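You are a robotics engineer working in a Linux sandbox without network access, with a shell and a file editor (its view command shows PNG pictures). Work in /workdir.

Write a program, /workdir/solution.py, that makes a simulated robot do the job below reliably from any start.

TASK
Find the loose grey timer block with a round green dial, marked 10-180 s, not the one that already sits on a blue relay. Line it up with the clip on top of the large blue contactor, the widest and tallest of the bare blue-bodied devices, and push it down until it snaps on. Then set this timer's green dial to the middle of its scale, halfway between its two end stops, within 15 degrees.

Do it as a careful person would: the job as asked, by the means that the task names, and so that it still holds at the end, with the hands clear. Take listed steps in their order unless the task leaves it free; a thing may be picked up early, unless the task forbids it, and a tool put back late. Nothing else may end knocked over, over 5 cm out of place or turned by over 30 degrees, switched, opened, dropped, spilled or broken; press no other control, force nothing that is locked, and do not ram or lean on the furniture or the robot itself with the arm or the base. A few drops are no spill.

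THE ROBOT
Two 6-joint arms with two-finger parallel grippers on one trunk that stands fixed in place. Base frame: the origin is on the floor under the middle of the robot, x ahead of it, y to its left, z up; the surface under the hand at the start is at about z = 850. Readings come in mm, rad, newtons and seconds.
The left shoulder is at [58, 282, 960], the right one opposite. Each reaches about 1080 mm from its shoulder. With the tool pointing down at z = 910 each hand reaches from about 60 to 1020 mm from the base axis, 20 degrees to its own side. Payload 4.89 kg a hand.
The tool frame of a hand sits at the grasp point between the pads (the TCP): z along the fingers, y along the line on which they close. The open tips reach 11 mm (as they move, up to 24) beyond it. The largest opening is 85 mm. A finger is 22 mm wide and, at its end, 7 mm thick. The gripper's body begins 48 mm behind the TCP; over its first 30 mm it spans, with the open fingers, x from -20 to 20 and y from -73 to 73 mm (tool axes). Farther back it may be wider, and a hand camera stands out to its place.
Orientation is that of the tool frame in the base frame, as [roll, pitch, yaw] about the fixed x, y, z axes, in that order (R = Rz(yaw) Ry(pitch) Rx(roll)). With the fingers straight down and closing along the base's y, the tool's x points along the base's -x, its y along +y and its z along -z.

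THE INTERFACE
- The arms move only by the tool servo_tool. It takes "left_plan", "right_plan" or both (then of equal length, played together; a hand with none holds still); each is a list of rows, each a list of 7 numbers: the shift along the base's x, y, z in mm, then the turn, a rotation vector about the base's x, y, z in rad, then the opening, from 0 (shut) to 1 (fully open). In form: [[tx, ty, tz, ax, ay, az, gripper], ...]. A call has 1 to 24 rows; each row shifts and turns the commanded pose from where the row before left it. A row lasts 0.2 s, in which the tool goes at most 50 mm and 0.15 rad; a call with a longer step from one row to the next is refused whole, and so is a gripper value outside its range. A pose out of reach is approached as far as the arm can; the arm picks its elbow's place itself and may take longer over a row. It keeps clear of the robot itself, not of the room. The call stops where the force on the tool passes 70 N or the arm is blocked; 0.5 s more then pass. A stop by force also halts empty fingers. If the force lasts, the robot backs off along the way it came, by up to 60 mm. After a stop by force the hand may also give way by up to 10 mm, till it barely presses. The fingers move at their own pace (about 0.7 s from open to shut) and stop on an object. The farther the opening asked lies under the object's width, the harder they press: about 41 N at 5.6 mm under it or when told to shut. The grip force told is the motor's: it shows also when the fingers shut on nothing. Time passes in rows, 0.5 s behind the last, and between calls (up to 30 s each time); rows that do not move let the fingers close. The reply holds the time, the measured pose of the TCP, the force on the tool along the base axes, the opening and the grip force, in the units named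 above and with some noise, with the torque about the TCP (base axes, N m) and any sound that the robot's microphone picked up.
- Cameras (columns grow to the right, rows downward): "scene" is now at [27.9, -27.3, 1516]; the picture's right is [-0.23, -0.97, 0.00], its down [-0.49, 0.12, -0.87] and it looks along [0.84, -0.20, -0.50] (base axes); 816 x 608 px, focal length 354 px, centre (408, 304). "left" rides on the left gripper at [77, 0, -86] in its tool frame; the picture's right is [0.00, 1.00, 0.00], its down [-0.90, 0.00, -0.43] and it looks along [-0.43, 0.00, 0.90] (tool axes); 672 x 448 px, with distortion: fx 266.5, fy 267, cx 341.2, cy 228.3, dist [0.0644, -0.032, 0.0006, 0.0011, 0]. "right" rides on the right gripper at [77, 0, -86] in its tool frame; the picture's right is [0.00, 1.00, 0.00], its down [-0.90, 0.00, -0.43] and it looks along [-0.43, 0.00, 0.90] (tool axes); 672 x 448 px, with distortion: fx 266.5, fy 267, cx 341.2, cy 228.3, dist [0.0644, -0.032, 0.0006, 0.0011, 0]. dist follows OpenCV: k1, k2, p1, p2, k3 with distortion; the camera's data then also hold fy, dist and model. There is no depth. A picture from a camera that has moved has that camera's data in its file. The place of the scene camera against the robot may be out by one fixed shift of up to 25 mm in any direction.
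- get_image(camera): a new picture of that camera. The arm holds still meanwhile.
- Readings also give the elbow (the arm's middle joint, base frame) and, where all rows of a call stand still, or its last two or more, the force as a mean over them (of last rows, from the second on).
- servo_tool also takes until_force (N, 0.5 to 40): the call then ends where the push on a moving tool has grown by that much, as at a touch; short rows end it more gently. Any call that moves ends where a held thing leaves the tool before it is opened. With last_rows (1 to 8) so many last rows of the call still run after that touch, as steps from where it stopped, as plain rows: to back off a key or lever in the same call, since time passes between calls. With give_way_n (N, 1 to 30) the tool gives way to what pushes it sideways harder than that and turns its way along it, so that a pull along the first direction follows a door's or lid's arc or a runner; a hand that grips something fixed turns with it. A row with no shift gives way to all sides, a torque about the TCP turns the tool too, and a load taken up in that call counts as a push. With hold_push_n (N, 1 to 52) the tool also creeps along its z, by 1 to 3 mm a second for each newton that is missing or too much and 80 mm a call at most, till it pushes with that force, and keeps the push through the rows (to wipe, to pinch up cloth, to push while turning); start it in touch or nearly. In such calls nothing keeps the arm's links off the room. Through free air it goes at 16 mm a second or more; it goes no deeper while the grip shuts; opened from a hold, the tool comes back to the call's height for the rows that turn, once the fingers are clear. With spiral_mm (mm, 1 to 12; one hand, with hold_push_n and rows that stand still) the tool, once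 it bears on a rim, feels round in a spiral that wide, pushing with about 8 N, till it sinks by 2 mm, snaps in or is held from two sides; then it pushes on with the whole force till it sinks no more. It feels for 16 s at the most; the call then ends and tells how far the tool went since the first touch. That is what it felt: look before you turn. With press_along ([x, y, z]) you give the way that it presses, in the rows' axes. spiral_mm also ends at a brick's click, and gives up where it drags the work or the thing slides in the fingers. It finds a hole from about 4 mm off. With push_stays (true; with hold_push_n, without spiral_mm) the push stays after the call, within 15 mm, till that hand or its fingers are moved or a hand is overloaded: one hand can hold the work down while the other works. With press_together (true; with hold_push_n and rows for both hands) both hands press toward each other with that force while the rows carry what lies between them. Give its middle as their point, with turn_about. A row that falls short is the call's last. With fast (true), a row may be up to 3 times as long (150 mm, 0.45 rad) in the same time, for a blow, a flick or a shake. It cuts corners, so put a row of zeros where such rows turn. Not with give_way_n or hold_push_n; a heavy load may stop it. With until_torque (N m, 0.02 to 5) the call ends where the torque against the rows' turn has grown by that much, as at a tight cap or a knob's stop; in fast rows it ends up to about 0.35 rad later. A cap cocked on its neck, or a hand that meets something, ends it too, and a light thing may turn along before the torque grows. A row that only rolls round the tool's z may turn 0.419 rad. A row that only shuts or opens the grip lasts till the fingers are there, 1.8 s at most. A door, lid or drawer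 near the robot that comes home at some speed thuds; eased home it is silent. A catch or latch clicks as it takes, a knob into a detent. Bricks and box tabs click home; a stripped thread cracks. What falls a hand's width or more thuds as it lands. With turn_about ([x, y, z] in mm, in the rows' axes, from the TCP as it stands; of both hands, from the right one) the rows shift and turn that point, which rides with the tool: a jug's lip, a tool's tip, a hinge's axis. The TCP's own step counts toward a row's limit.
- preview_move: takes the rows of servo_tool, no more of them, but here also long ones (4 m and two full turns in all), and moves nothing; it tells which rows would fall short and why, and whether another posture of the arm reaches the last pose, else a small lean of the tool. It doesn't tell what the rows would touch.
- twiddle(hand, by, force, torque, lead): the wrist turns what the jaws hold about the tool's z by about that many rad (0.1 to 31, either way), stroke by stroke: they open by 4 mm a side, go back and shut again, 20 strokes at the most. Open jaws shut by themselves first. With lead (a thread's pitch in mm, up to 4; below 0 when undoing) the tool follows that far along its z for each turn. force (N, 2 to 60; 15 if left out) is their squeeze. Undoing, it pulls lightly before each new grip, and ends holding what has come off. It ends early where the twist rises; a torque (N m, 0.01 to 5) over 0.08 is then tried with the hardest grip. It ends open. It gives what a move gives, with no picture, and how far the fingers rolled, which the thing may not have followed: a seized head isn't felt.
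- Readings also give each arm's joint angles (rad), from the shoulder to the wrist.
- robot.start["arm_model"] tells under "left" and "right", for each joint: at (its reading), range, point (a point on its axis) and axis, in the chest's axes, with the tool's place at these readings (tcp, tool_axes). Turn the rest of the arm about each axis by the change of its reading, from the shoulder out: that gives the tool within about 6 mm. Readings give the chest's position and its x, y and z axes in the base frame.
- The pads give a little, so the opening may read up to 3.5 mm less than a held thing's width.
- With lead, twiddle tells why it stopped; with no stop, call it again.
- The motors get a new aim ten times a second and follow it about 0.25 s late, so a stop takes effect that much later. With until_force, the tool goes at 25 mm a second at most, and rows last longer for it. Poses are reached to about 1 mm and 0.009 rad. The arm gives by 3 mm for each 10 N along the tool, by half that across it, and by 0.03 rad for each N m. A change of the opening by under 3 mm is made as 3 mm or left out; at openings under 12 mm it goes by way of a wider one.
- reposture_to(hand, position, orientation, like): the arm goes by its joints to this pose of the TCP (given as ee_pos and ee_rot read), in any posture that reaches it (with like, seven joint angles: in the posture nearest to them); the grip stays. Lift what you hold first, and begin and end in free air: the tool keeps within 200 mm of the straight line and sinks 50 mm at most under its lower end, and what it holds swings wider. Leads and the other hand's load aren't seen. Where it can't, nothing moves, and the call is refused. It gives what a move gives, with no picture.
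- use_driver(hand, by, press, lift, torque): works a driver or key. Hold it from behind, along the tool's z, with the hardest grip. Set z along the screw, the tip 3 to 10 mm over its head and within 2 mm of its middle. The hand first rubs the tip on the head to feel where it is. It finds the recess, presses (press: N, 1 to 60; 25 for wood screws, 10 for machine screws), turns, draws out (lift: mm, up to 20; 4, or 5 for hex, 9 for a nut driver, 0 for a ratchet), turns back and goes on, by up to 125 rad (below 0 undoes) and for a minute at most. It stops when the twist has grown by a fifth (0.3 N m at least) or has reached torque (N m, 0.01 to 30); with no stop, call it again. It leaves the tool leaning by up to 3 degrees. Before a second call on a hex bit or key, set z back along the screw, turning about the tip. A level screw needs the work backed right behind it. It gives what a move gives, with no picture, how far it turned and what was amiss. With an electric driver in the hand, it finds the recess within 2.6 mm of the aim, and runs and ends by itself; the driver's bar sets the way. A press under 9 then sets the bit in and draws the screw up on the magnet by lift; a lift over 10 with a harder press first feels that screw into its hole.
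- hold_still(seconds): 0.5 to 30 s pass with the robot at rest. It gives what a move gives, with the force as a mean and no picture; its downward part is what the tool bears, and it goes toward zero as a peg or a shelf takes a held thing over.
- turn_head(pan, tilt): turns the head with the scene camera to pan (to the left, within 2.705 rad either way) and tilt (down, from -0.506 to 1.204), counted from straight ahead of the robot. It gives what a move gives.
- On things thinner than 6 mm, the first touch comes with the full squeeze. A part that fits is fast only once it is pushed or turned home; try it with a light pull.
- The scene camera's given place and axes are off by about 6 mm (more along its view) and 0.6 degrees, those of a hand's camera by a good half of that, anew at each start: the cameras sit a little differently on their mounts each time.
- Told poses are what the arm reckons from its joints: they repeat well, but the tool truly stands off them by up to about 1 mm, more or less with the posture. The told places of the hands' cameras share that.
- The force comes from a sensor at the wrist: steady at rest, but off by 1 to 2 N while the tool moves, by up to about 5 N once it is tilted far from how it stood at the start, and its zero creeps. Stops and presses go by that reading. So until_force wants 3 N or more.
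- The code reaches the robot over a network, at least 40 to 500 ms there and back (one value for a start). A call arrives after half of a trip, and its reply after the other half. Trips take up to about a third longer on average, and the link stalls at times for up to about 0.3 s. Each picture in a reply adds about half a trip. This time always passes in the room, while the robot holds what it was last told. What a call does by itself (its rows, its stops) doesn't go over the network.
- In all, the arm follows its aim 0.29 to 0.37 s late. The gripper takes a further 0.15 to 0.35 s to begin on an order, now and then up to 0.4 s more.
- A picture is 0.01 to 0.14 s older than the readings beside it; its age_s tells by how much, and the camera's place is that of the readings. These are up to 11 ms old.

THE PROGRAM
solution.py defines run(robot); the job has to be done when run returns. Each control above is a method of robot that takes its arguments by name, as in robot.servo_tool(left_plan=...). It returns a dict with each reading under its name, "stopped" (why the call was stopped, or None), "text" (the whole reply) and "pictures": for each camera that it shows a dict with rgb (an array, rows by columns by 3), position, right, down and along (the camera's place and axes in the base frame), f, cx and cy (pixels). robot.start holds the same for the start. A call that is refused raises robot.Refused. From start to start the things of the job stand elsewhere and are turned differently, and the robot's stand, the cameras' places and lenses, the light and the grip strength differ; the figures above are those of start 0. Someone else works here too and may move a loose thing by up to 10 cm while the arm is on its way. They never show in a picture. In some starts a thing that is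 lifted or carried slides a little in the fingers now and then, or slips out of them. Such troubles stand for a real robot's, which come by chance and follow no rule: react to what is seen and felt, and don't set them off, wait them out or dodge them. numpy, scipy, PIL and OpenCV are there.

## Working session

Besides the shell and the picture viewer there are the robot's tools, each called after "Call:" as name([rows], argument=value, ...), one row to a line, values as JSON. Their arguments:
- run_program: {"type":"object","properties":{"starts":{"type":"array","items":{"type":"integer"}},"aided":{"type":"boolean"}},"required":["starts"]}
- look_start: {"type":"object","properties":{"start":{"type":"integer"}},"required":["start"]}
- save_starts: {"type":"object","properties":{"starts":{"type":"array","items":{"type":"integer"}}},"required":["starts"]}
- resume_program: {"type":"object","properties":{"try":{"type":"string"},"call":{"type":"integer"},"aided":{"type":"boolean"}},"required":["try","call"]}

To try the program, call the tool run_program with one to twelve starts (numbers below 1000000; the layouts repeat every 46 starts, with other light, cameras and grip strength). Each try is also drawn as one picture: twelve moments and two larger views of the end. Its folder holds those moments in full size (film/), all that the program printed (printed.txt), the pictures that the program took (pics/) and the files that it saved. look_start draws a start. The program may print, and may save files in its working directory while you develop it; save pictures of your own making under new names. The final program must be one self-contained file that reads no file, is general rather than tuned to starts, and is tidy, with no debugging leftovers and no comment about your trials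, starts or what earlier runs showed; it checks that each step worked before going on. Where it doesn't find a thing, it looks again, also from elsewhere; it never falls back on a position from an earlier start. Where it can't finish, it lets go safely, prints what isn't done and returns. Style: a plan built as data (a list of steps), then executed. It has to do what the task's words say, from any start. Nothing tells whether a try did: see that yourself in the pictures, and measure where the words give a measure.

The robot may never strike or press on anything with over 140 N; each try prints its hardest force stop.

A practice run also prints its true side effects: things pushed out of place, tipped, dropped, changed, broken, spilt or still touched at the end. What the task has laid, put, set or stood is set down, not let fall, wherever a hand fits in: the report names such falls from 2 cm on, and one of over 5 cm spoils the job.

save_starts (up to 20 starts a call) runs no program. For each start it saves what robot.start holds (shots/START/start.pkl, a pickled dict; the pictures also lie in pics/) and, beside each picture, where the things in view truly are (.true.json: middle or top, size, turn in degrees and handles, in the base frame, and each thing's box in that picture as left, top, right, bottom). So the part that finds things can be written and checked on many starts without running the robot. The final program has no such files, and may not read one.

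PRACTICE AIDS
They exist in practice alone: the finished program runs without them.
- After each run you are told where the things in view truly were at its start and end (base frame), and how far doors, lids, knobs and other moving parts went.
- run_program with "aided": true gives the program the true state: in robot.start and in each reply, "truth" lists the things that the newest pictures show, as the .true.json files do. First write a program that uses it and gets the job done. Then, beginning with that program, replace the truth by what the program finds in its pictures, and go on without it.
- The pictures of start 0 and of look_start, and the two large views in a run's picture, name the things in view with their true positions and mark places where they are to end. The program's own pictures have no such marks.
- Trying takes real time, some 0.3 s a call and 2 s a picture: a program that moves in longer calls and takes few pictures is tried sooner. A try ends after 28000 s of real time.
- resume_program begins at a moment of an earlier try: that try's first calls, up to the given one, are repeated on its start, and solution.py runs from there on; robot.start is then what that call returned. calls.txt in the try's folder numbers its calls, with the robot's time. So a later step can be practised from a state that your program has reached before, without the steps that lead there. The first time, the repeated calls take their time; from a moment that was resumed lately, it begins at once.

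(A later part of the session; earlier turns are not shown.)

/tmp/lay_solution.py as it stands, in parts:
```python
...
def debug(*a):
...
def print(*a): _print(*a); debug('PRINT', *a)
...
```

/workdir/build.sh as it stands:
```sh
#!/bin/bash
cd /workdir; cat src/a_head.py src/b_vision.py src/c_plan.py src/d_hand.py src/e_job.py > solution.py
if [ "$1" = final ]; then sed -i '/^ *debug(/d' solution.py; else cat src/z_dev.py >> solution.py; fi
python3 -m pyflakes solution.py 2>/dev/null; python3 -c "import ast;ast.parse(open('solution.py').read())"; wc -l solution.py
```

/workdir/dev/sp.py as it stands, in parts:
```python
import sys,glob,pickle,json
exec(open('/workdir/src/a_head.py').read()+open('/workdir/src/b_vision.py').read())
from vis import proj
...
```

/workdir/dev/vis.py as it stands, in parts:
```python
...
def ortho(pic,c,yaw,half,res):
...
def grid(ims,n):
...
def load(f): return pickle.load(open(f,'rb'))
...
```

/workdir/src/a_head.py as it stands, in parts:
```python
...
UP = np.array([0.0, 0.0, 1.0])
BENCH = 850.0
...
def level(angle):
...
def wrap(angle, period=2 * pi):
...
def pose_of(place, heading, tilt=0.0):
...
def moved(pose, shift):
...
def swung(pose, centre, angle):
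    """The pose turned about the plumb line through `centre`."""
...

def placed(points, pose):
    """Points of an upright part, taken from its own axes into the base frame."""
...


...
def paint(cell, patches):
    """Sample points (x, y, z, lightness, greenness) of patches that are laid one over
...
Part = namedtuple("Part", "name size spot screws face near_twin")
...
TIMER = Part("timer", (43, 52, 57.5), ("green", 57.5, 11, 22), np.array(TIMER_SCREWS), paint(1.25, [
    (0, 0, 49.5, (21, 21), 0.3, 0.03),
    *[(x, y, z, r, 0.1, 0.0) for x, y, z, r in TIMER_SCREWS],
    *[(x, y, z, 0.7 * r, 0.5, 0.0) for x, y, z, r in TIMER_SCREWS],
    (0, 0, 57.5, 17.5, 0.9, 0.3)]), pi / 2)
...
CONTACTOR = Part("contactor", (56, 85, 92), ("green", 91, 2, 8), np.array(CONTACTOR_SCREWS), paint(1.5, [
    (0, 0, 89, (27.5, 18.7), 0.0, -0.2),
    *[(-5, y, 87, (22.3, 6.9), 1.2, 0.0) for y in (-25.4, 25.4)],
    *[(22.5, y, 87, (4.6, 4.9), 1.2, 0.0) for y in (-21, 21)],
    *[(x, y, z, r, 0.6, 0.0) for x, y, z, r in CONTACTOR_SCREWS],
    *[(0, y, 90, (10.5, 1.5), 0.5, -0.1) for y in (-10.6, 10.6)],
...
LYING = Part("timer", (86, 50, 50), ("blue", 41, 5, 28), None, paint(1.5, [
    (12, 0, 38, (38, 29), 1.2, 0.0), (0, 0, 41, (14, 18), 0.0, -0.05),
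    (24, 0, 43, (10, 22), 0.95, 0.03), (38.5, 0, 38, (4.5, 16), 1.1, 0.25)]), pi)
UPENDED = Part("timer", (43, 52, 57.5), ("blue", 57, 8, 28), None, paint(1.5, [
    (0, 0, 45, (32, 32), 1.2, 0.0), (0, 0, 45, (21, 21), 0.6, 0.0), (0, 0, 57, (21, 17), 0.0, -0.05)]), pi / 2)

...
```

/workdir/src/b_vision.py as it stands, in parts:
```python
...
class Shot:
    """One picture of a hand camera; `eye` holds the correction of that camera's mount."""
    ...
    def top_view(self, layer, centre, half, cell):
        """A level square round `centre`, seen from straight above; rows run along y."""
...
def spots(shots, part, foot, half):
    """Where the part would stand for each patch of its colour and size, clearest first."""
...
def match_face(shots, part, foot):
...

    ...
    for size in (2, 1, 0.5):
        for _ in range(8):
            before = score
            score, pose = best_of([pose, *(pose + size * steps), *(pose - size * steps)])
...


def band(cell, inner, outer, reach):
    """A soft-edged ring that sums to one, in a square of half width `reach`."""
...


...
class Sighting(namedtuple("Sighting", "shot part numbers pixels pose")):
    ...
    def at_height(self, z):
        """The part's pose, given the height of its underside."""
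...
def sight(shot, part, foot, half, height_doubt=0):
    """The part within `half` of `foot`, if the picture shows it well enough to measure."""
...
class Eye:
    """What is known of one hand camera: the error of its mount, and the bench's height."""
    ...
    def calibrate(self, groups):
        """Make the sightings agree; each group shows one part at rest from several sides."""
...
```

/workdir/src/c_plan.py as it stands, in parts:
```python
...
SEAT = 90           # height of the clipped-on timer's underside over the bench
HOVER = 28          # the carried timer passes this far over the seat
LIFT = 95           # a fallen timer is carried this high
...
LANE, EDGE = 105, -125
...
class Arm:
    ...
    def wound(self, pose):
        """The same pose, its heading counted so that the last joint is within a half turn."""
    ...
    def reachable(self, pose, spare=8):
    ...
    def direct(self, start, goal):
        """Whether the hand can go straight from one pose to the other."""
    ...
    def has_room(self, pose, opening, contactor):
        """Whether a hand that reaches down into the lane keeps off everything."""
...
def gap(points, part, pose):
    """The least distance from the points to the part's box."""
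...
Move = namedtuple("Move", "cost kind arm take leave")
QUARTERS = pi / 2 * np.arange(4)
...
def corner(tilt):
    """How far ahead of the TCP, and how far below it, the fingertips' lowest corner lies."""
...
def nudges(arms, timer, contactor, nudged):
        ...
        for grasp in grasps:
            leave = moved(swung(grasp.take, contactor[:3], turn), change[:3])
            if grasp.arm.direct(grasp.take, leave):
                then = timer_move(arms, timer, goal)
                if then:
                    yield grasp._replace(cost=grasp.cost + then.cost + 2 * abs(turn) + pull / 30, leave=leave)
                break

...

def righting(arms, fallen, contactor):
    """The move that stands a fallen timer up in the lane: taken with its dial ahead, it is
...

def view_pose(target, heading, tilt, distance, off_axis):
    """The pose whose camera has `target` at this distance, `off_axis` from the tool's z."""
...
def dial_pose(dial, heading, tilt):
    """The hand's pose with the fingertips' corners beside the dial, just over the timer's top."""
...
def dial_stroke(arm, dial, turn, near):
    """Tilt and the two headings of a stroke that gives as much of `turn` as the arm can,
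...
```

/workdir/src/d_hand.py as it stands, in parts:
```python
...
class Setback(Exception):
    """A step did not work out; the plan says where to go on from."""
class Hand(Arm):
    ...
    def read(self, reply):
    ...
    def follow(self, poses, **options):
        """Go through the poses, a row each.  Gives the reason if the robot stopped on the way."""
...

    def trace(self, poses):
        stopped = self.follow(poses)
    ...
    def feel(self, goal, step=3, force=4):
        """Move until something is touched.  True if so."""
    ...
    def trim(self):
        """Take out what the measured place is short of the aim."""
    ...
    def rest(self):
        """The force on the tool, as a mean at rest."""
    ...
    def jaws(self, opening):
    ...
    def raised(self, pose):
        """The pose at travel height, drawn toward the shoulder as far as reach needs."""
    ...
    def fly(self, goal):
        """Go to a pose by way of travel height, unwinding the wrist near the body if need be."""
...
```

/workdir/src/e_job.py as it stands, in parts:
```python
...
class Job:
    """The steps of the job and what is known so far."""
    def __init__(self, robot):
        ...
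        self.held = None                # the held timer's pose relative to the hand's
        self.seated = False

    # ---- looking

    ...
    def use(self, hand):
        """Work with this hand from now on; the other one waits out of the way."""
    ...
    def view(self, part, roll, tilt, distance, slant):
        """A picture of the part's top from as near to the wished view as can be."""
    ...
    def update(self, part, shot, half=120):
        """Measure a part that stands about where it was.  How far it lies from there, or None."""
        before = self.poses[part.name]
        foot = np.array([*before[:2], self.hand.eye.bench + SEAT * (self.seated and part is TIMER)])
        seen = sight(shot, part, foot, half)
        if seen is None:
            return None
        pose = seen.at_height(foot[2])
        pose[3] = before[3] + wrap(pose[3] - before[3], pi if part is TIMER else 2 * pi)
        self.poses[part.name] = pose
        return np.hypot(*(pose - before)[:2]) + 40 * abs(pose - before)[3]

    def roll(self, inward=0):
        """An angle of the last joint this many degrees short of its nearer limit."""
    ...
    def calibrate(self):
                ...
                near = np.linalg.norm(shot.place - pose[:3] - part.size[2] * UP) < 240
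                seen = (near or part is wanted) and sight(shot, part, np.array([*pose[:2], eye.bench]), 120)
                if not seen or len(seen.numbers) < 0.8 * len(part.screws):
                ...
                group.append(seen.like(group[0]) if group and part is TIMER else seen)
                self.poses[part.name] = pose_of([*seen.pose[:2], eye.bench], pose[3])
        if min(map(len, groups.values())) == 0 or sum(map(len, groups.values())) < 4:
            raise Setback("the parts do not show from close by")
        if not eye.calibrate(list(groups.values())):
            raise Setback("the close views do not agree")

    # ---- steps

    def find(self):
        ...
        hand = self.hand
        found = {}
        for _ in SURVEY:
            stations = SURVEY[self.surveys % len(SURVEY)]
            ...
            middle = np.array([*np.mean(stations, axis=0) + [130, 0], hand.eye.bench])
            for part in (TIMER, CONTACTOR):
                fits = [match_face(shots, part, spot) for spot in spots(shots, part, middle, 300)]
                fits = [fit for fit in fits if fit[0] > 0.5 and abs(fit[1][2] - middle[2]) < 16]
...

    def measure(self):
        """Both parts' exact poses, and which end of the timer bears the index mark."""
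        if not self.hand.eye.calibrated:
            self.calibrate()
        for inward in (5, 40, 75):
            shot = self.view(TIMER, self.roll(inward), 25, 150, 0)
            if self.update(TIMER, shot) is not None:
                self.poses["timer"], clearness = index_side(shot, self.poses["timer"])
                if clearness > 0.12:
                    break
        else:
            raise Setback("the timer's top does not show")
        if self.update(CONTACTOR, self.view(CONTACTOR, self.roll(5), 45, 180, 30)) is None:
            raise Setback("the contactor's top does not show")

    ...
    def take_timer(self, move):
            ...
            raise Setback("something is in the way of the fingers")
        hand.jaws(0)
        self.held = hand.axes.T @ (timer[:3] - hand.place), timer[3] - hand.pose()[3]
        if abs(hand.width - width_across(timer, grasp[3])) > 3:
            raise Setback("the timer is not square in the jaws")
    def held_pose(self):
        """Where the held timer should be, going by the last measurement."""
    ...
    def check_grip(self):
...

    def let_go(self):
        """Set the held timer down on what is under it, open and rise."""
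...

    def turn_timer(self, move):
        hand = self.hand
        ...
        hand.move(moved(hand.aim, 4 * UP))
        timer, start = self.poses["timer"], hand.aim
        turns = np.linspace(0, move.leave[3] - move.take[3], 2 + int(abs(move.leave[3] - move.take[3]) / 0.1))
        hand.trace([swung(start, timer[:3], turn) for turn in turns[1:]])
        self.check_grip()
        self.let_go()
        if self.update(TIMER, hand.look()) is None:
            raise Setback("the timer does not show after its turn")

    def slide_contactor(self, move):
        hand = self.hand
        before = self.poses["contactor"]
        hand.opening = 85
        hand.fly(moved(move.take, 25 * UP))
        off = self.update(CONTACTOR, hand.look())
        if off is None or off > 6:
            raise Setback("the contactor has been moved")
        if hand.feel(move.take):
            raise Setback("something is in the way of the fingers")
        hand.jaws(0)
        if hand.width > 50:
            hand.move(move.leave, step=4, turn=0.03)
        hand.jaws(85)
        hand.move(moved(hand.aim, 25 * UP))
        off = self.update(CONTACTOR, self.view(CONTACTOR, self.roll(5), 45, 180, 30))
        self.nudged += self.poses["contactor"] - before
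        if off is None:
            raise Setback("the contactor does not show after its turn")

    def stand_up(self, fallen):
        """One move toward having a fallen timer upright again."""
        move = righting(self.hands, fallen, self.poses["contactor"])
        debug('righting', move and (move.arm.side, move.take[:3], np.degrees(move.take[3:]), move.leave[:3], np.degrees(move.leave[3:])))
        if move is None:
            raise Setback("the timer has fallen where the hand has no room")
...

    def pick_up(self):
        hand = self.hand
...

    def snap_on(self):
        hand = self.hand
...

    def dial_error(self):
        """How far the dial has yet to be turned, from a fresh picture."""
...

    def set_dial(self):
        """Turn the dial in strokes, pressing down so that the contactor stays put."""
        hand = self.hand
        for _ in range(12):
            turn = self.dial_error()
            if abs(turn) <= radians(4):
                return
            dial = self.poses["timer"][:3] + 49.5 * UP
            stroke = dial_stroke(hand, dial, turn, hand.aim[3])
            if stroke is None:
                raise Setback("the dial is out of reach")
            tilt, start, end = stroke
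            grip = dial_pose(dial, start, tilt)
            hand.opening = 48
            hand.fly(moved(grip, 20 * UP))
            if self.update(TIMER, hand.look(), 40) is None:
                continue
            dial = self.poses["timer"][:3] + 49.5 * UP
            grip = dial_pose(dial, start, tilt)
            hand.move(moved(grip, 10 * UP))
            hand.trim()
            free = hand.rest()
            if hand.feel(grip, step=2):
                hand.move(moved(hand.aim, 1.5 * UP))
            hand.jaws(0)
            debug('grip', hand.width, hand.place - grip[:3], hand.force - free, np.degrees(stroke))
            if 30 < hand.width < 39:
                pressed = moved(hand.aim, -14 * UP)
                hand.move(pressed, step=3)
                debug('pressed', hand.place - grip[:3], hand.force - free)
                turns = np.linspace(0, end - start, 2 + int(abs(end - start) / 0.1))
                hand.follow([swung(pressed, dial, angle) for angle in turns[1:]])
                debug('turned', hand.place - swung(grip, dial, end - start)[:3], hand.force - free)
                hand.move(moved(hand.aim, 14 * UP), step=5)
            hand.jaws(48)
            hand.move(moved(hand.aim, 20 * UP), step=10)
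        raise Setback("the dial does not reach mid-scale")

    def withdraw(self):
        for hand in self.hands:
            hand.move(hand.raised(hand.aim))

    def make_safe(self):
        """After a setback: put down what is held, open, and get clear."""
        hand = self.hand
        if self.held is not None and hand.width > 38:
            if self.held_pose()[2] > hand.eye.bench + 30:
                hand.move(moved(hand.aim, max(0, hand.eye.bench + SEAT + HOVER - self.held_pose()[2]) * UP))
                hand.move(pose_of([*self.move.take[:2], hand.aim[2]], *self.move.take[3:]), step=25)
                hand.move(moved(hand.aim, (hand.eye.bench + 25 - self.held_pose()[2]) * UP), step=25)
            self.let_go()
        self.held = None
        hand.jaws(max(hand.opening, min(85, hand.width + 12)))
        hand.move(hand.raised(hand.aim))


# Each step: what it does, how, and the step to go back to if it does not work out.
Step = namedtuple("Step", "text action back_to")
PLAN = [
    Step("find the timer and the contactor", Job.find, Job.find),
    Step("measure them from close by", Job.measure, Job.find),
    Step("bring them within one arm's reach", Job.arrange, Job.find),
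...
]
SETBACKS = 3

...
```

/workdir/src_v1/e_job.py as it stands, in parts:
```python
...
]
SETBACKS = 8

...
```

```bash
cd /workdir/dev && cat > ly4.py <<'E'
from ly import *
exec(''.join(open('/workdir/src/%s.py'%n).read() for n in('a_head','b_vision')))
ims=[];ims2=[]
for n in (258,260,263,265,267):
    try: x=load(f'/workdir/runs/018_start10/p{n:03d}.pkl')
    except Exception as e: print(n,e); continue
    T={t['name']:t for t in x['truth']}; t=T['pneumatic timer']; c=np.array(t['centre'],float); print(n,c,t['yaw'],t['size'] if 'size' in t else '')
    ims.append(ortho(x['pic'],[*c[:2],850+57],radians(t['yaw']),50,0.4)[...,::-1].copy())
    s=Shot(x['pic'],Eye()); v=s.top_view(s.blue,np.array([*c[:2],907]),50,0.4)[::-1]
    v=cv2.resize(np.clip(v*2500,0,255).astype(np.uint8),ims[-1].shape[1::-1]); ims2.append(np.dstack([v]*3))
cv2.imwrite('/tmp/o.png',grid(ims+ims2,len(ims)))
E
python3 ly4.py; ls /workdir/runs/018_start10/p2[56]*
```

```text
258 [779. -59. 882.] 175.0 [43.0, 50.0, 49.0]
260 [779. -59. 882.] 175.0 [43.0, 50.0, 49.0]
263 [779. -59. 882.] 175.0 [43.0, 50.0, 49.0]
265 [Errno 2] No such file or directory: '/workdir/runs/018_start10/p265.pkl'
267 [779. -59. 882.] 175.0 [43.0, 50.0, 49.0]
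/workdir/runs/018_start10/p258.pkl
/workdir/runs/018_start10/p260.pkl
/workdir/runs/018_start10/p263.pkl
/workdir/runs/018_start10/p267.pkl
```

View /tmp/o.png

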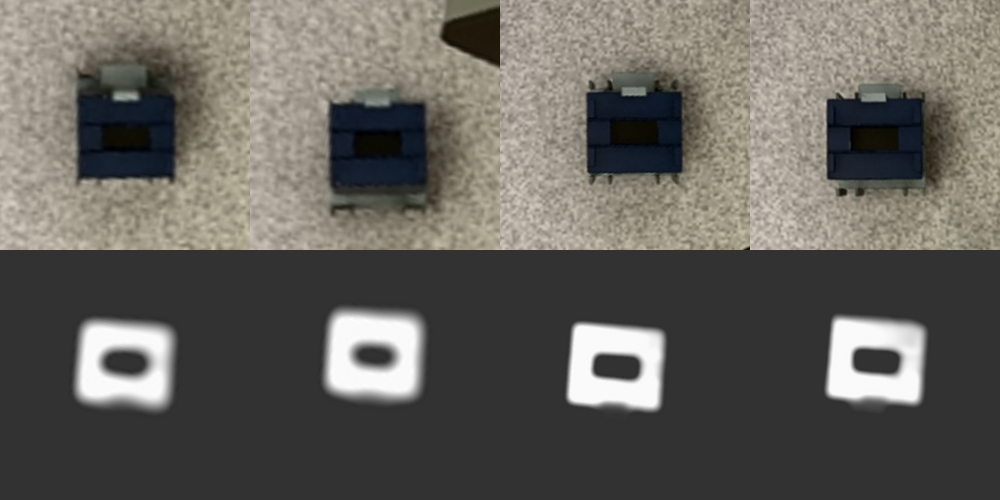

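```bash
cd /workdir && grep -n -B4 -A6 -m1 -E "STOP|slipped" runs/015_start20/log.txt | cut -c1-200; echo; grep -n -B4 -A6 -E "left the|leaves|slipped" runs/014_start15/log.txt | cut -c1-200 | head -30; tail -12 runs/015_start20/printed.txt | cut -c1-250; ls runs/015_start20 | grep -v pkl
```

```text
24-[94s c67]  plan seat right tilt 25 360>354
25-[94s c67] done bring them within one arm's reach
26-[100s c71]  see timer [ 879.7 -119.9  850.2] y-89.9 off 0.0
27-[107s c74]  took 42.80 [-12.   -1.9  37.6]
28:[110s c75] STOP stopped in row 11 (right hand): the held thing left the tool; the commanded pose is now th [ 874.4 -121.7  986.9]
29-[110s c75] PRINT Could not pick up the timer: stopped in row 11 (right hand): the held thing left the tool; the commanded pose is now the measured one.
30-[115s c79]   truth pneum [874, -123, 878] y-87 t99 large [966, -134, 896] y83 t0  dial -90 catch -0
31-[117s c81]   truth pneum [874, -123, 878] y-87 t99 large [966, -134, 896] y83 t0  dial -90
32-[120s c83]   truth pneum [874, -123, 878] y-87 t99 large [966, -134, 896] y83 t0  dial -90 catch -0
33-[122s c85]   truth large [966, -134, 896] y83 t0  dial -90
34-[127s c87]   truth pneum [874, -123, 878] y-87 t99 large [966, -134, 896] y83 t0  dial -90 catch -0

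47-[249s c187]  calib left 0.12 [0.4 1.6 5.1] [ 0.1 -0.2  0. ] 850.32
48-[249s c187] done bring them within one arm's reach
49-[253s c191]  see timer [880.  -19.3 850.3] y-89.9 off 3.1
50-[261s c194]  took 42.80 [-24.1  -0.8  31.1]
51:[263s c195] STOP stopped in row 5 (left hand): the held thing left the tool; the commanded pose is now the measured one
52:[263s c195] PRINT Could not pick up the timer: the left hand was stopped: stopped in row 5 (left hand): the held thing left the tool; the commanded pose is now the measured one.
53-[273s c201]   truth pneum [847, -21, 878] y-95 t99 large [1016, 16, 896] y-92 t0  dial -90 catch -0
54-[287s c211]   truth large [1016, 16, 896] y-92 t0  dial -90
55-[290s c213]   truth pneum [847, -21, 878] y-95 t99 large [1016, 16, 896] y-92 t0  dial -90 catch -0
56-[292s c215] PRINT Could not find the timer and the contactor: the timer or the contactor is not in sight.
57-[311s c229]   truth large [1016, 16, 896] y-92 t0  dial -90
58-[315s c231]   truth pneum [847, -21, 878] y-95 t99 large [1016, 16, 896] y-92 t0  dial -90 catch -0
Could not pick up the timer: the timer has been moved.
Could not pick up the timer: stopped in row 11 (right hand): the held thing left the tool; the commanded pose is now the measured one.
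Could not find the timer and the contactor: the timer or the contactor is not in sight.
Could not find the timer and the contactor: the timer or the contactor is not in sight.
Not done: find the timer and the contactor; measure them from close by; bring them within one arm's reach; pick up the timer; snap it onto the contactor; set the dial to mid-scale; take the hands away.
calls.txt
film
film.png
log.txt
pics
printed.txt
solution.py
```

```bash
cd /workdir && rm -rf src_v2 && cp -r src src_v2 && python3 - <<'E'
import re
def sub(f,a,b):
    s=open(f).read(); assert s.count(a)==1,(f,a[:60],s.count(a)); open(f,'w').write(s.replace(a,b))
A,B,C,D,J=['src/%s.py'%n for n in('a_head','b_vision','c_plan','d_hand','e_job')]
sub(A,'''UPENDED = Part("timer", (43, 52, 57.5), ("blue", 57, 8, 28), None, paint(1.5, [
    (0, 0, 45, (32, 32), 1.2, 0.0), (0, 0, 45, (21, 21), 0.6, 0.0), (0, 0, 57, (21, 17), 0.0, -0.05)]), pi / 2)''',
'''UPENDED = Part("timer", (43, 52, 57.5), ("blue", 57, 4, 28), None, paint(1.5, [
    (0, 0, 45, (32, 32), 1.2, 0.0), (0, 0, 30, (21, 21), 0.7, 0.0),
    (0, 0, 57, (19.5, 17.5), 0.0, -0.05), (0, 0, 57, (10, 5), -0.3, 0.0)]), pi / 2)''')
sub(A,'''def placed(points, pose):''','''def shifted(pose, before, after):
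    """The pose, kept in place against a part that has gone from `before` to `after`."""
    return moved(swung(pose, before[:3], after[3] - before[3]), (after - before)[:3])


def placed(points, pose):''')
sub(B,'''def band(cell,''','''def best_fit(shots, looks, foot, half, allowed=lambda pose: True):
    """Which of these looks fits best on the bench within `half` of `foot`, and its pose."""
    fits = [(score - abs(pose[2] - foot[2]) / 100, part, pose) for part in looks
            for score, pose in (match_face(shots, part, spot) for spot in spots(shots, part, foot, half))
            if score > 0.5 and abs(pose[2] - foot[2]) < 16 and allowed(pose)]
    return max(fits, key=lambda fit: fit[0])[1:] if fits else None


def band(cell,''')
sub(C,'''            leave = moved(swung(grasp.take, contactor[:3], turn), change[:3])
''','''            leave = shifted(grasp.take, contactor, goal)
''')
sub(C,'''                    yield grasp._replace(cost=grasp.cost + then.cost + 2 * abs(turn) + pull / 30, leave=leave)''',
'''                    yield grasp._replace(cost=grasp.cost + then.cost + 2 * abs(turn) + pull / 30, leave=leave)''')
s=open(C).read(); i=s.index('def righting('); j=s.index('def view_pose(')
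s=s[:i]+'''def righting(arms, look, fallen, contactor):
    """The move that tips a fallen timer back by a quarter turn and sets it down in the lane;
    a lying one has to be taken with its dial ahead.  Failing that, it is laid more handily."""
    moves = []
    for arm, quarter, tilt in product(arms, QUARTERS, np.radians(range(-25, 50, 10))):
        can_tip = look is UPENDED or quarter == 0
        along = 0 if look is UPENDED else 27 if can_tip else 14
        place = fallen[:3] + (4 + corner(abs(tilt))[1]) * UP + along * level(fallen[3])
        take = arm.wound(pose_of(place, fallen[3] + quarter, tilt))
        if not (arm.reachable(take) and arm.has_room(take, 72, contactor)):
            continue
        for back, aside, heading, lean in product((0, 45), (0, -30, 30), np.radians(range(-180, 180, 15)),
                                                  [tilt, *np.radians([50, 58, 66])]):
            tip = lean - tilt
            if tip and not (can_tip and tip >= radians(60)):
                continue
            spot = arm.home + [-back, aside, 42 if tip else take[2] - fallen[2]]
            leave = arm.wound(pose_of(spot, heading, lean))
            cost = (abs(radians(78) - tip) + 0.3 * abs(heading) + 0.5 * lean if tip
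                    else 3 + abs(wrap(heading - quarter + radians(25))))
            moves.append(Move(cost + 0.3 * (arm.side == "left") + abs(aside) / 300, "timer", arm, take, leave))
    for move in sorted(moves, key=lambda move: move.cost):
        _, _, arm, take, leave = move
        if (arm.reachable(leave) and gap(leave[None, :3], CONTACTOR, contactor) > 45
                and arm.has_room(leave, 72, contactor) and arm.direct(moved(take, LIFT * UP), moved(leave, LIFT * UP))):
            return move
    return None


'''+s[j:]; open(C,'w').write(s)

sub(J,'''        self.seated = False

''','''        self.handled = False
        self.seated = False

''')
sub(J,'''        before = self.poses[part.name]
        foot = np.array([*before[:2], self.hand.eye.bench + SEAT * (self.seated and part is TIMER)])
        seen = sight(shot, part, foot, half)
        if seen is None:
            return None
        pose = seen.at_height(foot[2])
        pose[3] = before[3] + wrap(pose[3] - before[3], pi if part is TIMER else 2 * pi)
        self.poses[part.name] = pose
        return np.hypot(*(pose - before)[:2]) + 40 * abs(pose - before)[3]
''','''        seen = sight(shot, part, self.foot(part), half)
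        return seen and self.note(seen)

    def foot(self, part):
        height = self.hand.eye.bench + SEAT * (self.seated and part is TIMER)
        return np.array([*self.poses[part.name][:2], height])

    def note(self, seen):
        part, before = seen.part, self.poses[seen.part.name]
        pose = seen.at_height(self.foot(part)[2])
        pose[3] = before[3] + wrap(pose[3] - before[3], pi if part is TIMER else 2 * pi)
        self.poses[part.name] = pose
        return np.hypot(*(pose - before)[:2]) + 40 * abs(pose - before)[3]

    def fallen(self, shots, foot, half, contactor):
        """The look and pose of a timer that lies, or stands on its dial, in the lane."""
        return best_fit(shots, (LYING, UPENDED), foot, half, lambda pose: (
            abs(pose[1] - self.hand.home[1]) < LANE and gap(pose[None, :3], CONTACTOR, contactor) > 8))

    def doubt(self, text):
        """A close look does not bear out the survey: the next one is taken from elsewhere."""
        self.surveys += 1
        return Setback(text)
''')
sub(J,'''seen = (near or part is wanted) and sight(shot, part, np.array([*pose[:2], eye.bench]), 120)''','''seen = (near or part is wanted) and sight(shot, part, self.foot(part), 120)''')
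sub(J,'''                self.poses[part.name] = pose_of([*seen.pose[:2], eye.bench], pose[3])
''','''                self.note(seen)
''')
sub(J,'''            raise Setback("the parts do not show from close by")''','''            raise self.doubt("the parts do not show from close by")''')
sub(J,'''            raise Setback("the close views do not agree")
''','''            raise Setback("the close views do not agree")
        for group in groups.values():
            self.note(group[-1])
''')
s=open(J).read(); i=s.index('            for part in (TIMER, CONTACTOR):\n                fits'); j=s.index('    def measure(')
s=s[:i]+'''            contactor = contactor or best_fit(shots, [CONTACTOR], middle, 300)
            timer = timer or best_fit(shots, [TIMER], middle, 300)
            if contactor and not timer and self.handled:
                timer = self.fallen(shots, middle, 300, contactor[1])
            if contactor and timer:
                self.poses = {part.name: pose for part, pose in (contactor, timer)}
                for arm in self.hands:
                    if arm.home is None:
                        arm.home = np.array([*self.poses["timer"][:2], BENCH])
                return
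            self.surveys += 1
        raise Setback("the timer or the contactor is not in sight")

    def stand_up(self):
        """A timer that has slipped out of the jaws may have fallen over."""
        if not self.handled:
            return
        for _ in range(5):
            shots = []
            for inward, slant in ((5, 0), (75, 15)):
                shots.append(self.view(TIMER, self.roll(inward), 25, 170, slant))
                if self.update(TIMER, shots[-1], 70) is not None:
                    return
            fallen = self.fallen(shots, self.foot(TIMER), 70, self.poses["contactor"])
            if fallen is None:
                raise self.doubt("the timer does not show from close by")
            look, pose = fallen
            pose[2] = self.hand.eye.bench
            move = righting(self.hands, look, pose, self.poses["contactor"])
            debug('fallen', look is LYING, pose[:3], math.degrees(pose[3]), move and (move.arm.side, np.degrees(move.take[3:]), move.leave[:3], np.degrees(move.leave[3:])))
            if move is None:
                raise Setback("the timer has fallen where the hand has no room")
            self.tip_over(move)
        raise Setback("the timer will not stand")

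    def tip_over(self, move):
        self.use(move.arm)
        hand = self.hand
        hand.opening = 72
        hand.fly(moved(move.take, 75 * UP))
        if hand.feel(move.take, step=5, force=5):
            raise Setback("something is in the way of the fingers")
        hand.jaws(0)
        debug('fallen grip', hand.width)
        if hand.width < 30:
            raise Setback("the fallen timer is not in the jaws")
        hand.move(moved(hand.aim, LIFT * UP), step=10)
        hand.move(moved(move.leave, LIFT * UP), step=15)
        hand.move(moved(move.leave, 25 * UP), step=10)
        self.let_go(72)
        self.poses["timer"] = pose_of([*move.leave[:2], hand.eye.bench], 0)

'''+s[j:]; open(J,'w').write(s)
sub(J,'''        found = {}
''','''        contactor = timer = None
''')
sub(J,'''            raise Setback("the timer's top does not show")''','''            raise self.doubt("the timer's top does not show")''')
sub(J,'''            raise Setback("the contactor's top does not show")''','''            raise self.doubt("the contactor's top does not show")''')
sub(J,'''                self.calibrate()
            if move.kind == "seat":
                return
            (self.turn_timer if move.kind == "timer" else self.slide_contactor)(move)
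''','''                self.calibrate()
            elif move.kind == "timer":
                self.turn_timer(move)
            elif move.kind == "contactor":
                self.slide_contactor(move)
            else:
                return
''')
sub(J,'''        hand.jaws(0)
        self.held = hand.axes.T''','''        hand.jaws(0)
        self.handled = True
        self.held = hand.axes.T''')
s=open(J).read(); i=s.index('    def let_go('); j=s.index('    def turn_timer(')
s=s[:i]+'''    def let_go(self, opening):
        """Set what is held down on what is under it, open and rise."""
        hand = self.hand
        hand.feel(pose_of([*hand.aim[:2], hand.eye.bench + 15], *hand.aim[3:]), step=2.5)
        if self.held is not None:
            self.poses["timer"], self.held = self.held_pose(), None
        hand.jaws(min(85, opening))
        hand.move(moved(hand.aim, 45 * UP), step=15)

'''+s[j:]
i=s.index('    def slide_contactor('); j=s.index('    def pick_up(')
s=s[:i]+'''    def slide_contactor(self, move):
        hand = self.hand
        planned = self.poses["contactor"]
        hand.opening = 85
        hand.fly(moved(move.take, 25 * UP))
        off = self.update(CONTACTOR, hand.look())
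        if off is None or off > 8:
            raise Setback("the contactor has been moved")
        start = self.poses["contactor"]
        take, leave = (shifted(pose, planned, start) for pose in (move.take, move.leave))
        hand.move(moved(take, 25 * UP))
        if hand.feel(take):
            raise Setback("something is in the way of the fingers")
        hand.jaws(0)
        if hand.width < 50:
            raise Setback("the contactor is not in the jaws")
        self.poses["contactor"] = shifted(start, take, leave)
        self.nudged += self.poses["contactor"] - start
        hand.move(leave, step=4, turn=0.03)
        hand.jaws(85)
        hand.move(moved(hand.aim, 25 * UP))
        if self.update(CONTACTOR, self.view(CONTACTOR, self.roll(5), 45, 180, 30)) is None:
            raise Setback("the contactor does not show after its turn")

'''+s[j:]
i=s.index('    def snap_on('); j=s.index('    def dial_error(')
s=s[:i]+'''    def push_home(self, seated, force):
        """Push the timer straight down.  True if it is heard to snap, or holds to a light pull."""
        hand = self.hand
        hand.snapped = False
        free = hand.rest()
        self.check_grip()
        if not hand.feel(moved(seated, -8 * UP), step=1.5) and not hand.snapped:
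            return False
        for _ in range(12):
            push = (hand.rest() - free)[2]
            debug('push', hand.place - seated[:3], hand.force - free, hand.snapped)
            if hand.snapped or push > force:
                break
            hand.move(moved(hand.aim, -2.5 * UP))
        home = hand.pose()
        hand.move(home, step=5)
        if hand.snapped:
            return True
        hand.move(moved(home, 5 * UP), step=2)
        fast = (free - hand.rest())[2] > 2.5
        debug('pull', hand.force - free)
        if fast:
            hand.move(home, step=2)
        return fast

    def snap_on(self):
        hand = self.hand
        for along, across, force in [(0, 0, 25), (0, 0, 45), (1.5, 0, 45), (-1.5, 0, 45), (0, 1.5, 45), (0, -1.5, 45)]:
            seated = self.line_up()
            seated = moved(seated, along * level(seated[3]) + across * level(seated[3] + pi / 2))
            hand.move(moved(seated, HOVER * UP), step=25)
            if not hand.feel(moved(seated, 9 * UP), step=5, force=8):
                hand.trim()
                if self.push_home(seated, force):
                    self.seated = True
                    self.poses["timer"], self.held = self.held_pose(), None
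                    hand.jaws(hand.width + 12)
                    hand.move(moved(hand.aim, 20 * UP), step=10)
                    return
            hand.move(moved(seated, HOVER * UP), step=15)
        raise Setback("the timer does not snap on")

'''+s[j:]
i=s.index('    def set_dial('); j=s.index('    def withdraw(')
s=s[:i]+'''    def set_dial(self):
        """Turn the dial in strokes, pressing down so that the contactor stays put."""
        higher = 0
        for _ in range(20):
            turn = self.dial_error()
            if abs(turn) <= radians(4):
                return
            dial = self.poses["timer"][:3] + 49.5 * UP
            for hand in sorted(self.hands, key=lambda hand: hand is not self.hand):
                stroke = dial_stroke(hand, dial, turn, hand.aim[3])
                if stroke:
                    break
            else:
                raise Setback("the dial is out of reach")
            self.use(hand)
            tilt, start, end = stroke
            hand.opening = 48
            hand.fly(moved(dial_pose(dial, start, tilt), 20 * UP))
            off = self.update(TIMER, hand.look(), 40)
            if off is None or off > 10:
                continue
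            dial = self.poses["timer"][:3] + (49.5 + higher) * UP
            grip = dial_pose(dial, start, tilt)
            hand.move(moved(grip, 10 * UP))
            hand.trim()
            if hand.feel(grip, step=2):
                hand.move(moved(hand.aim, 1.5 * UP))
            hand.jaws(0)
            debug('grip', hand.width, hand.place - grip[:3], np.degrees(stroke))
            if 30 < hand.width < 39:
                pressed = moved(hand.aim, -14 * UP)
                hand.move(pressed, step=3)
                hand.follow(hand.arc(dial, end - start))
                debug('turned', hand.place - swung(grip, dial, end - start)[:3], hand.force)
                hand.move(moved(hand.aim, 14 * UP), step=5)
            else:
                higher += math.copysign(1.5, hand.width - 34)
            hand.jaws(48)
            hand.move(moved(hand.aim, 20 * UP), step=10)
        raise Setback("the dial does not reach mid-scale")

'''+s[j:]
i=s.index('    def make_safe('); j=s.index('# Each step:')
s=s[:i]+'''    def make_safe(self):
        """After a setback: put down what is held, open, and get clear."""
        hand = self.hand
        hand.rest()
        if hand.opening == 0 and hand.width > 30:
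            if self.held is not None and self.held_pose()[2] > hand.eye.bench + 30:
                hand.move(moved(hand.aim, max(0, hand.eye.bench + SEAT + HOVER - self.held_pose()[2]) * UP))
                hand.move(pose_of([*self.move.take[:2], hand.aim[2]], *self.move.take[3:]), step=25)
                hand.move(moved(hand.aim, (hand.eye.bench + 65 - self.held_pose()[2]) * UP), step=25)
            self.let_go(hand.width + 12)
        self.held = None
        hand.jaws(max(hand.opening, 60))
        hand.move(hand.raised(hand.aim))


'''+s[j:]
open(J,'w').write(s)
sub(J,'''        timer, start = self.poses["timer"], hand.aim
        turns = np.linspace(0, move.leave[3] - move.take[3], 2 + int(abs(move.leave[3] - move.take[3]) / 0.1))
        hand.trace([swung(start, timer[:3], turn) for turn in turns[1:]])
        self.check_grip()
        self.let_go()
''','''        hand.trace(hand.arc(self.poses["timer"][:3], move.leave[3] - move.take[3]))
        self.check_grip()
        self.let_go(hand.width + 12)
''')
sub(J,'''                pressed = moved(hand.aim, -14 * UP)
                hand.move(pressed, step=3)
''','''                hand.move(moved(hand.aim, -14 * UP), step=3)
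''')
sub(D,'''    def trace(self, poses):''','''    def arc(self, centre, angle):
        return [swung(self.aim, centre, part) for part in np.linspace(0, angle, 2 + int(abs(angle) / 0.1))[1:]]

    def trace(self, poses):''')
sub(J,'''    Step("measure them from close by"''','''    Step("stand the timer up if it has fallen", Job.stand_up, Job.find),
    Step("measure both from close by"''')
sub(J,'SETBACKS = 3','SETBACKS = 8')
E
./build.sh; cd dev; python3 ly2.py
```

```text
1344 solution.py
start10 46 t72 | 0.56 [ 22.  -1. -21.] y5 (0.31) | 0.63 [-2. -1.  1.] y-1 (0.28) | (0.17)
start10 108 t89 | 0.52 [ 24.   0. -32.] y-43 (0.32) | 0.71 [-1. -1. -5.] y1 (0.49) | 0.68 [-11.  -1. -25.] y-88 (0.13)
start10 170 t67 | 0.58 [ 21.  -0. -16.] y49 (0.26) | 0.76 [-5.  0.  0.] y-1 (0.48) | 0.63 [-18.  -0. -24.] y79 (0.07)
start10 232 t89 | 0.51 [ 24.  -1. -30.] y-36 (0.31) | 0.71 [-1. -1. -4.] y-0 (0.29) | 0.67 [-11.  -1. -25.] y90 (0.18)
start10 258 t180 | 0.20 [  4. -32.   0.] y87 (0.28) | 0.59 [-2.  8. 10.] y122 (0.00) | 0.76 [1. 2. 0.] y15 (0.46)
start10 51 t72 | 0.44 [ 19.  -1. -16.] y13 (0.38) | 0.70 [-3. -0.  4.] y-1 (0.47) | 0.56 [-14.   0.  -5.] y85 (0.51[ 68. 173.])
start10 113 t89 | (0.20) | 0.73 [-2.  0. -1.] y1 (0.17) | 0.70 [-11.   0. -17.] y-89 (0.50[ 57. 168.])
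start10 175 t67 | 0.48 [16. -0. -5.] y-36 (0.26) | 0.82 [-6.  0.  7.] y-2 (0.50) | 0.69 [-16.  -1. -20.] y84 (0.50)
start10 237 t89 | (0.31) | 0.73 [-2. -1. -1.] y1 (0.16) | 0.69 [-13.  -2. -10.] y-89 (0.49)
start10 263 t180 | (0.31) | 0.67 [ 0.  9. 29.] y104 (0.17) | 0.74 [ 3.  1. 12.] y24 (0.09)
start10 4 t0 | 0.76 [-6. -1. -4.] y0 (0.31) | (0.29) | (0.09)
start15 4 t0 | 0.58 [-1.  4. -6.] y-33 (0.29) | (0.38) | (0.54[95. 33.])
start15 201 t99 | 0.43 [ 22.   1. -27.] y-56 (0.32) | 0.68 [5. 0. 9.] y1 (0.36) | 0.65 [ -8.   0. -11.] y-90 (0.53[114.  38.])
start15 205 t99 | 0.29 [  1. -32.  -6.] y-23 (0.35) | 0.49 [-18.   3.  10.] y158 (0.48) | 0.49 [ -8.  -1. -10.] y84 (0.53[  67. -206.])
start15 209 t99 | 0.37 [ 23.  -2. -18.] y32 (0.37) | 0.64 [3. 1. 6.] y-1 (0.37) | 0.55 [-11.   7. -31.] y-76 (0.56[127.  42.])
start20 79 t99 | 0.45 [ 22.   1. -29.] y30 (0.31) | 0.68 [ 1. -1. -2.] y-4 (0.49) | 0.61 [-10.   1. -20.] y84 (0.65[52. -0.])
start20 83 t99 | 0.46 [ 17.   2. -40.] y66 (0.10) | 0.54 [-11.   4. -30.] y-3 (0.46) | 0.26 [-11.   4. -25.] y-4 (0.54[50. -0.])
start20 87 t99 | 0.44 [ 25.   0. -29.] y-21 (0.28) | 0.75 [2. 0. 7.] y-2 (0.54[ 54. -10.]) | 0.71 [ -7.   0. -11.] y88 (0.41)
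```

```bash
cd /workdir && python3 - <<'E'
def sub(f,a,b):
    s=open(f).read(); assert s.count(a)==1,(f,a[:60],s.count(a)); open(f,'w').write(s.replace(a,b))
sub('src/b_vision.py','''        for _ in range(8):
            before = score''','''        for _ in range(14):
            before = score''')
sub('src/a_head.py','(0, 0, 45, (32, 32), 1.2, 0.0), (0, 0, 30, (21, 21), 0.7, 0.0),','(0, 0, 45, 44, 1.2, 0.0), (0, 0, 57, (21, 22), 0.7, 0.0),')
E
cd dev; python3 ly2.py | cut -d'|' -f1,3,4
```

```text
start10 46 t72 | 0.63 [-2. -1.  1.] y-1 (0.00) | (0.22)
start10 108 t89 | 0.71 [-1. -1. -5.] y1 (0.28) | 0.69 [-11.  -1. -26.] y-90 (0.22)
start10 170 t67 | 0.76 [-5.  0.  0.] y-1 (0.48) | 0.61 [-18.  -0. -43.] y59 (0.22)
start10 232 t89 | 0.71 [-1. -1. -4.] y-0 (0.00) | 0.69 [-12.  -1. -25.] y90 (0.22)
start10 258 t180 | 0.67 [ -1. -10.  26.] y-89 (0.00) | 0.88 [ -0.   1. -10.] y1 (0.22)
start10 51 t72 | 0.70 [-3. -0.  4.] y-1 (0.47) | 0.60 [-9. -1. -4.] y0 (0.47)
start10 113 t89 | 0.73 [-2.  0. -1.] y1 (0.24) | 0.72 [-11.   1. -22.] y-88 (0.46)
start10 175 t67 | 0.82 [-6.  0.  7.] y-2 (0.50) | 0.69 [-12.  -1. -16.] y86 (0.49)
start10 237 t89 | 0.73 [-2. -1. -1.] y1 (0.00) | 0.73 [-12.  -2. -30.] y90 (0.46)
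start10 263 t180 | 0.71 [ 2.  9. 31.] y90 (0.00) | 0.84 [ 1.  3. -1.] y-89 (0.46)
start10 4 t0 | (0.40) | (0.17)
start15 4 t0 | (0.38) | (0.62[91. 33.])
start15 201 t99 | 0.68 [5. 0. 9.] y1 (0.36) | 0.63 [ -6.   0. -12.] y-88 (0.55[117.  36.])
start15 205 t99 | 0.49 [-18.   3.  10.] y158 (0.48) | 0.45 [-10.  -1. -10.] y2 (0.35)
start15 209 t99 | 0.64 [3. 1. 6.] y-1 (0.00) | 0.58 [ -5.   0. -11.] y-76 (0.40)
start20 79 t99 | 0.68 [ 1. -1. -2.] y-4 (0.49) | 0.48 [-23.   6. -75.] y-87 (0.66[50. -2.])
start20 83 t99 | 0.54 [-11.   4. -30.] y-3 (0.46) | (0.54[47.  2.])
start20 87 t99 | 0.75 [2. 0. 7.] y-2 (0.54[ 54. -10.]) | 0.62 [ -4.   0. -15.] y89 (0.38)
```

```bash
cd /workdir && sed -i 's/CONTACTOR, contactor) > 8))/CONTACTOR, contactor) > 12))/' src/e_job.py && ./build.sh
```

```text
1344 solution.py
```

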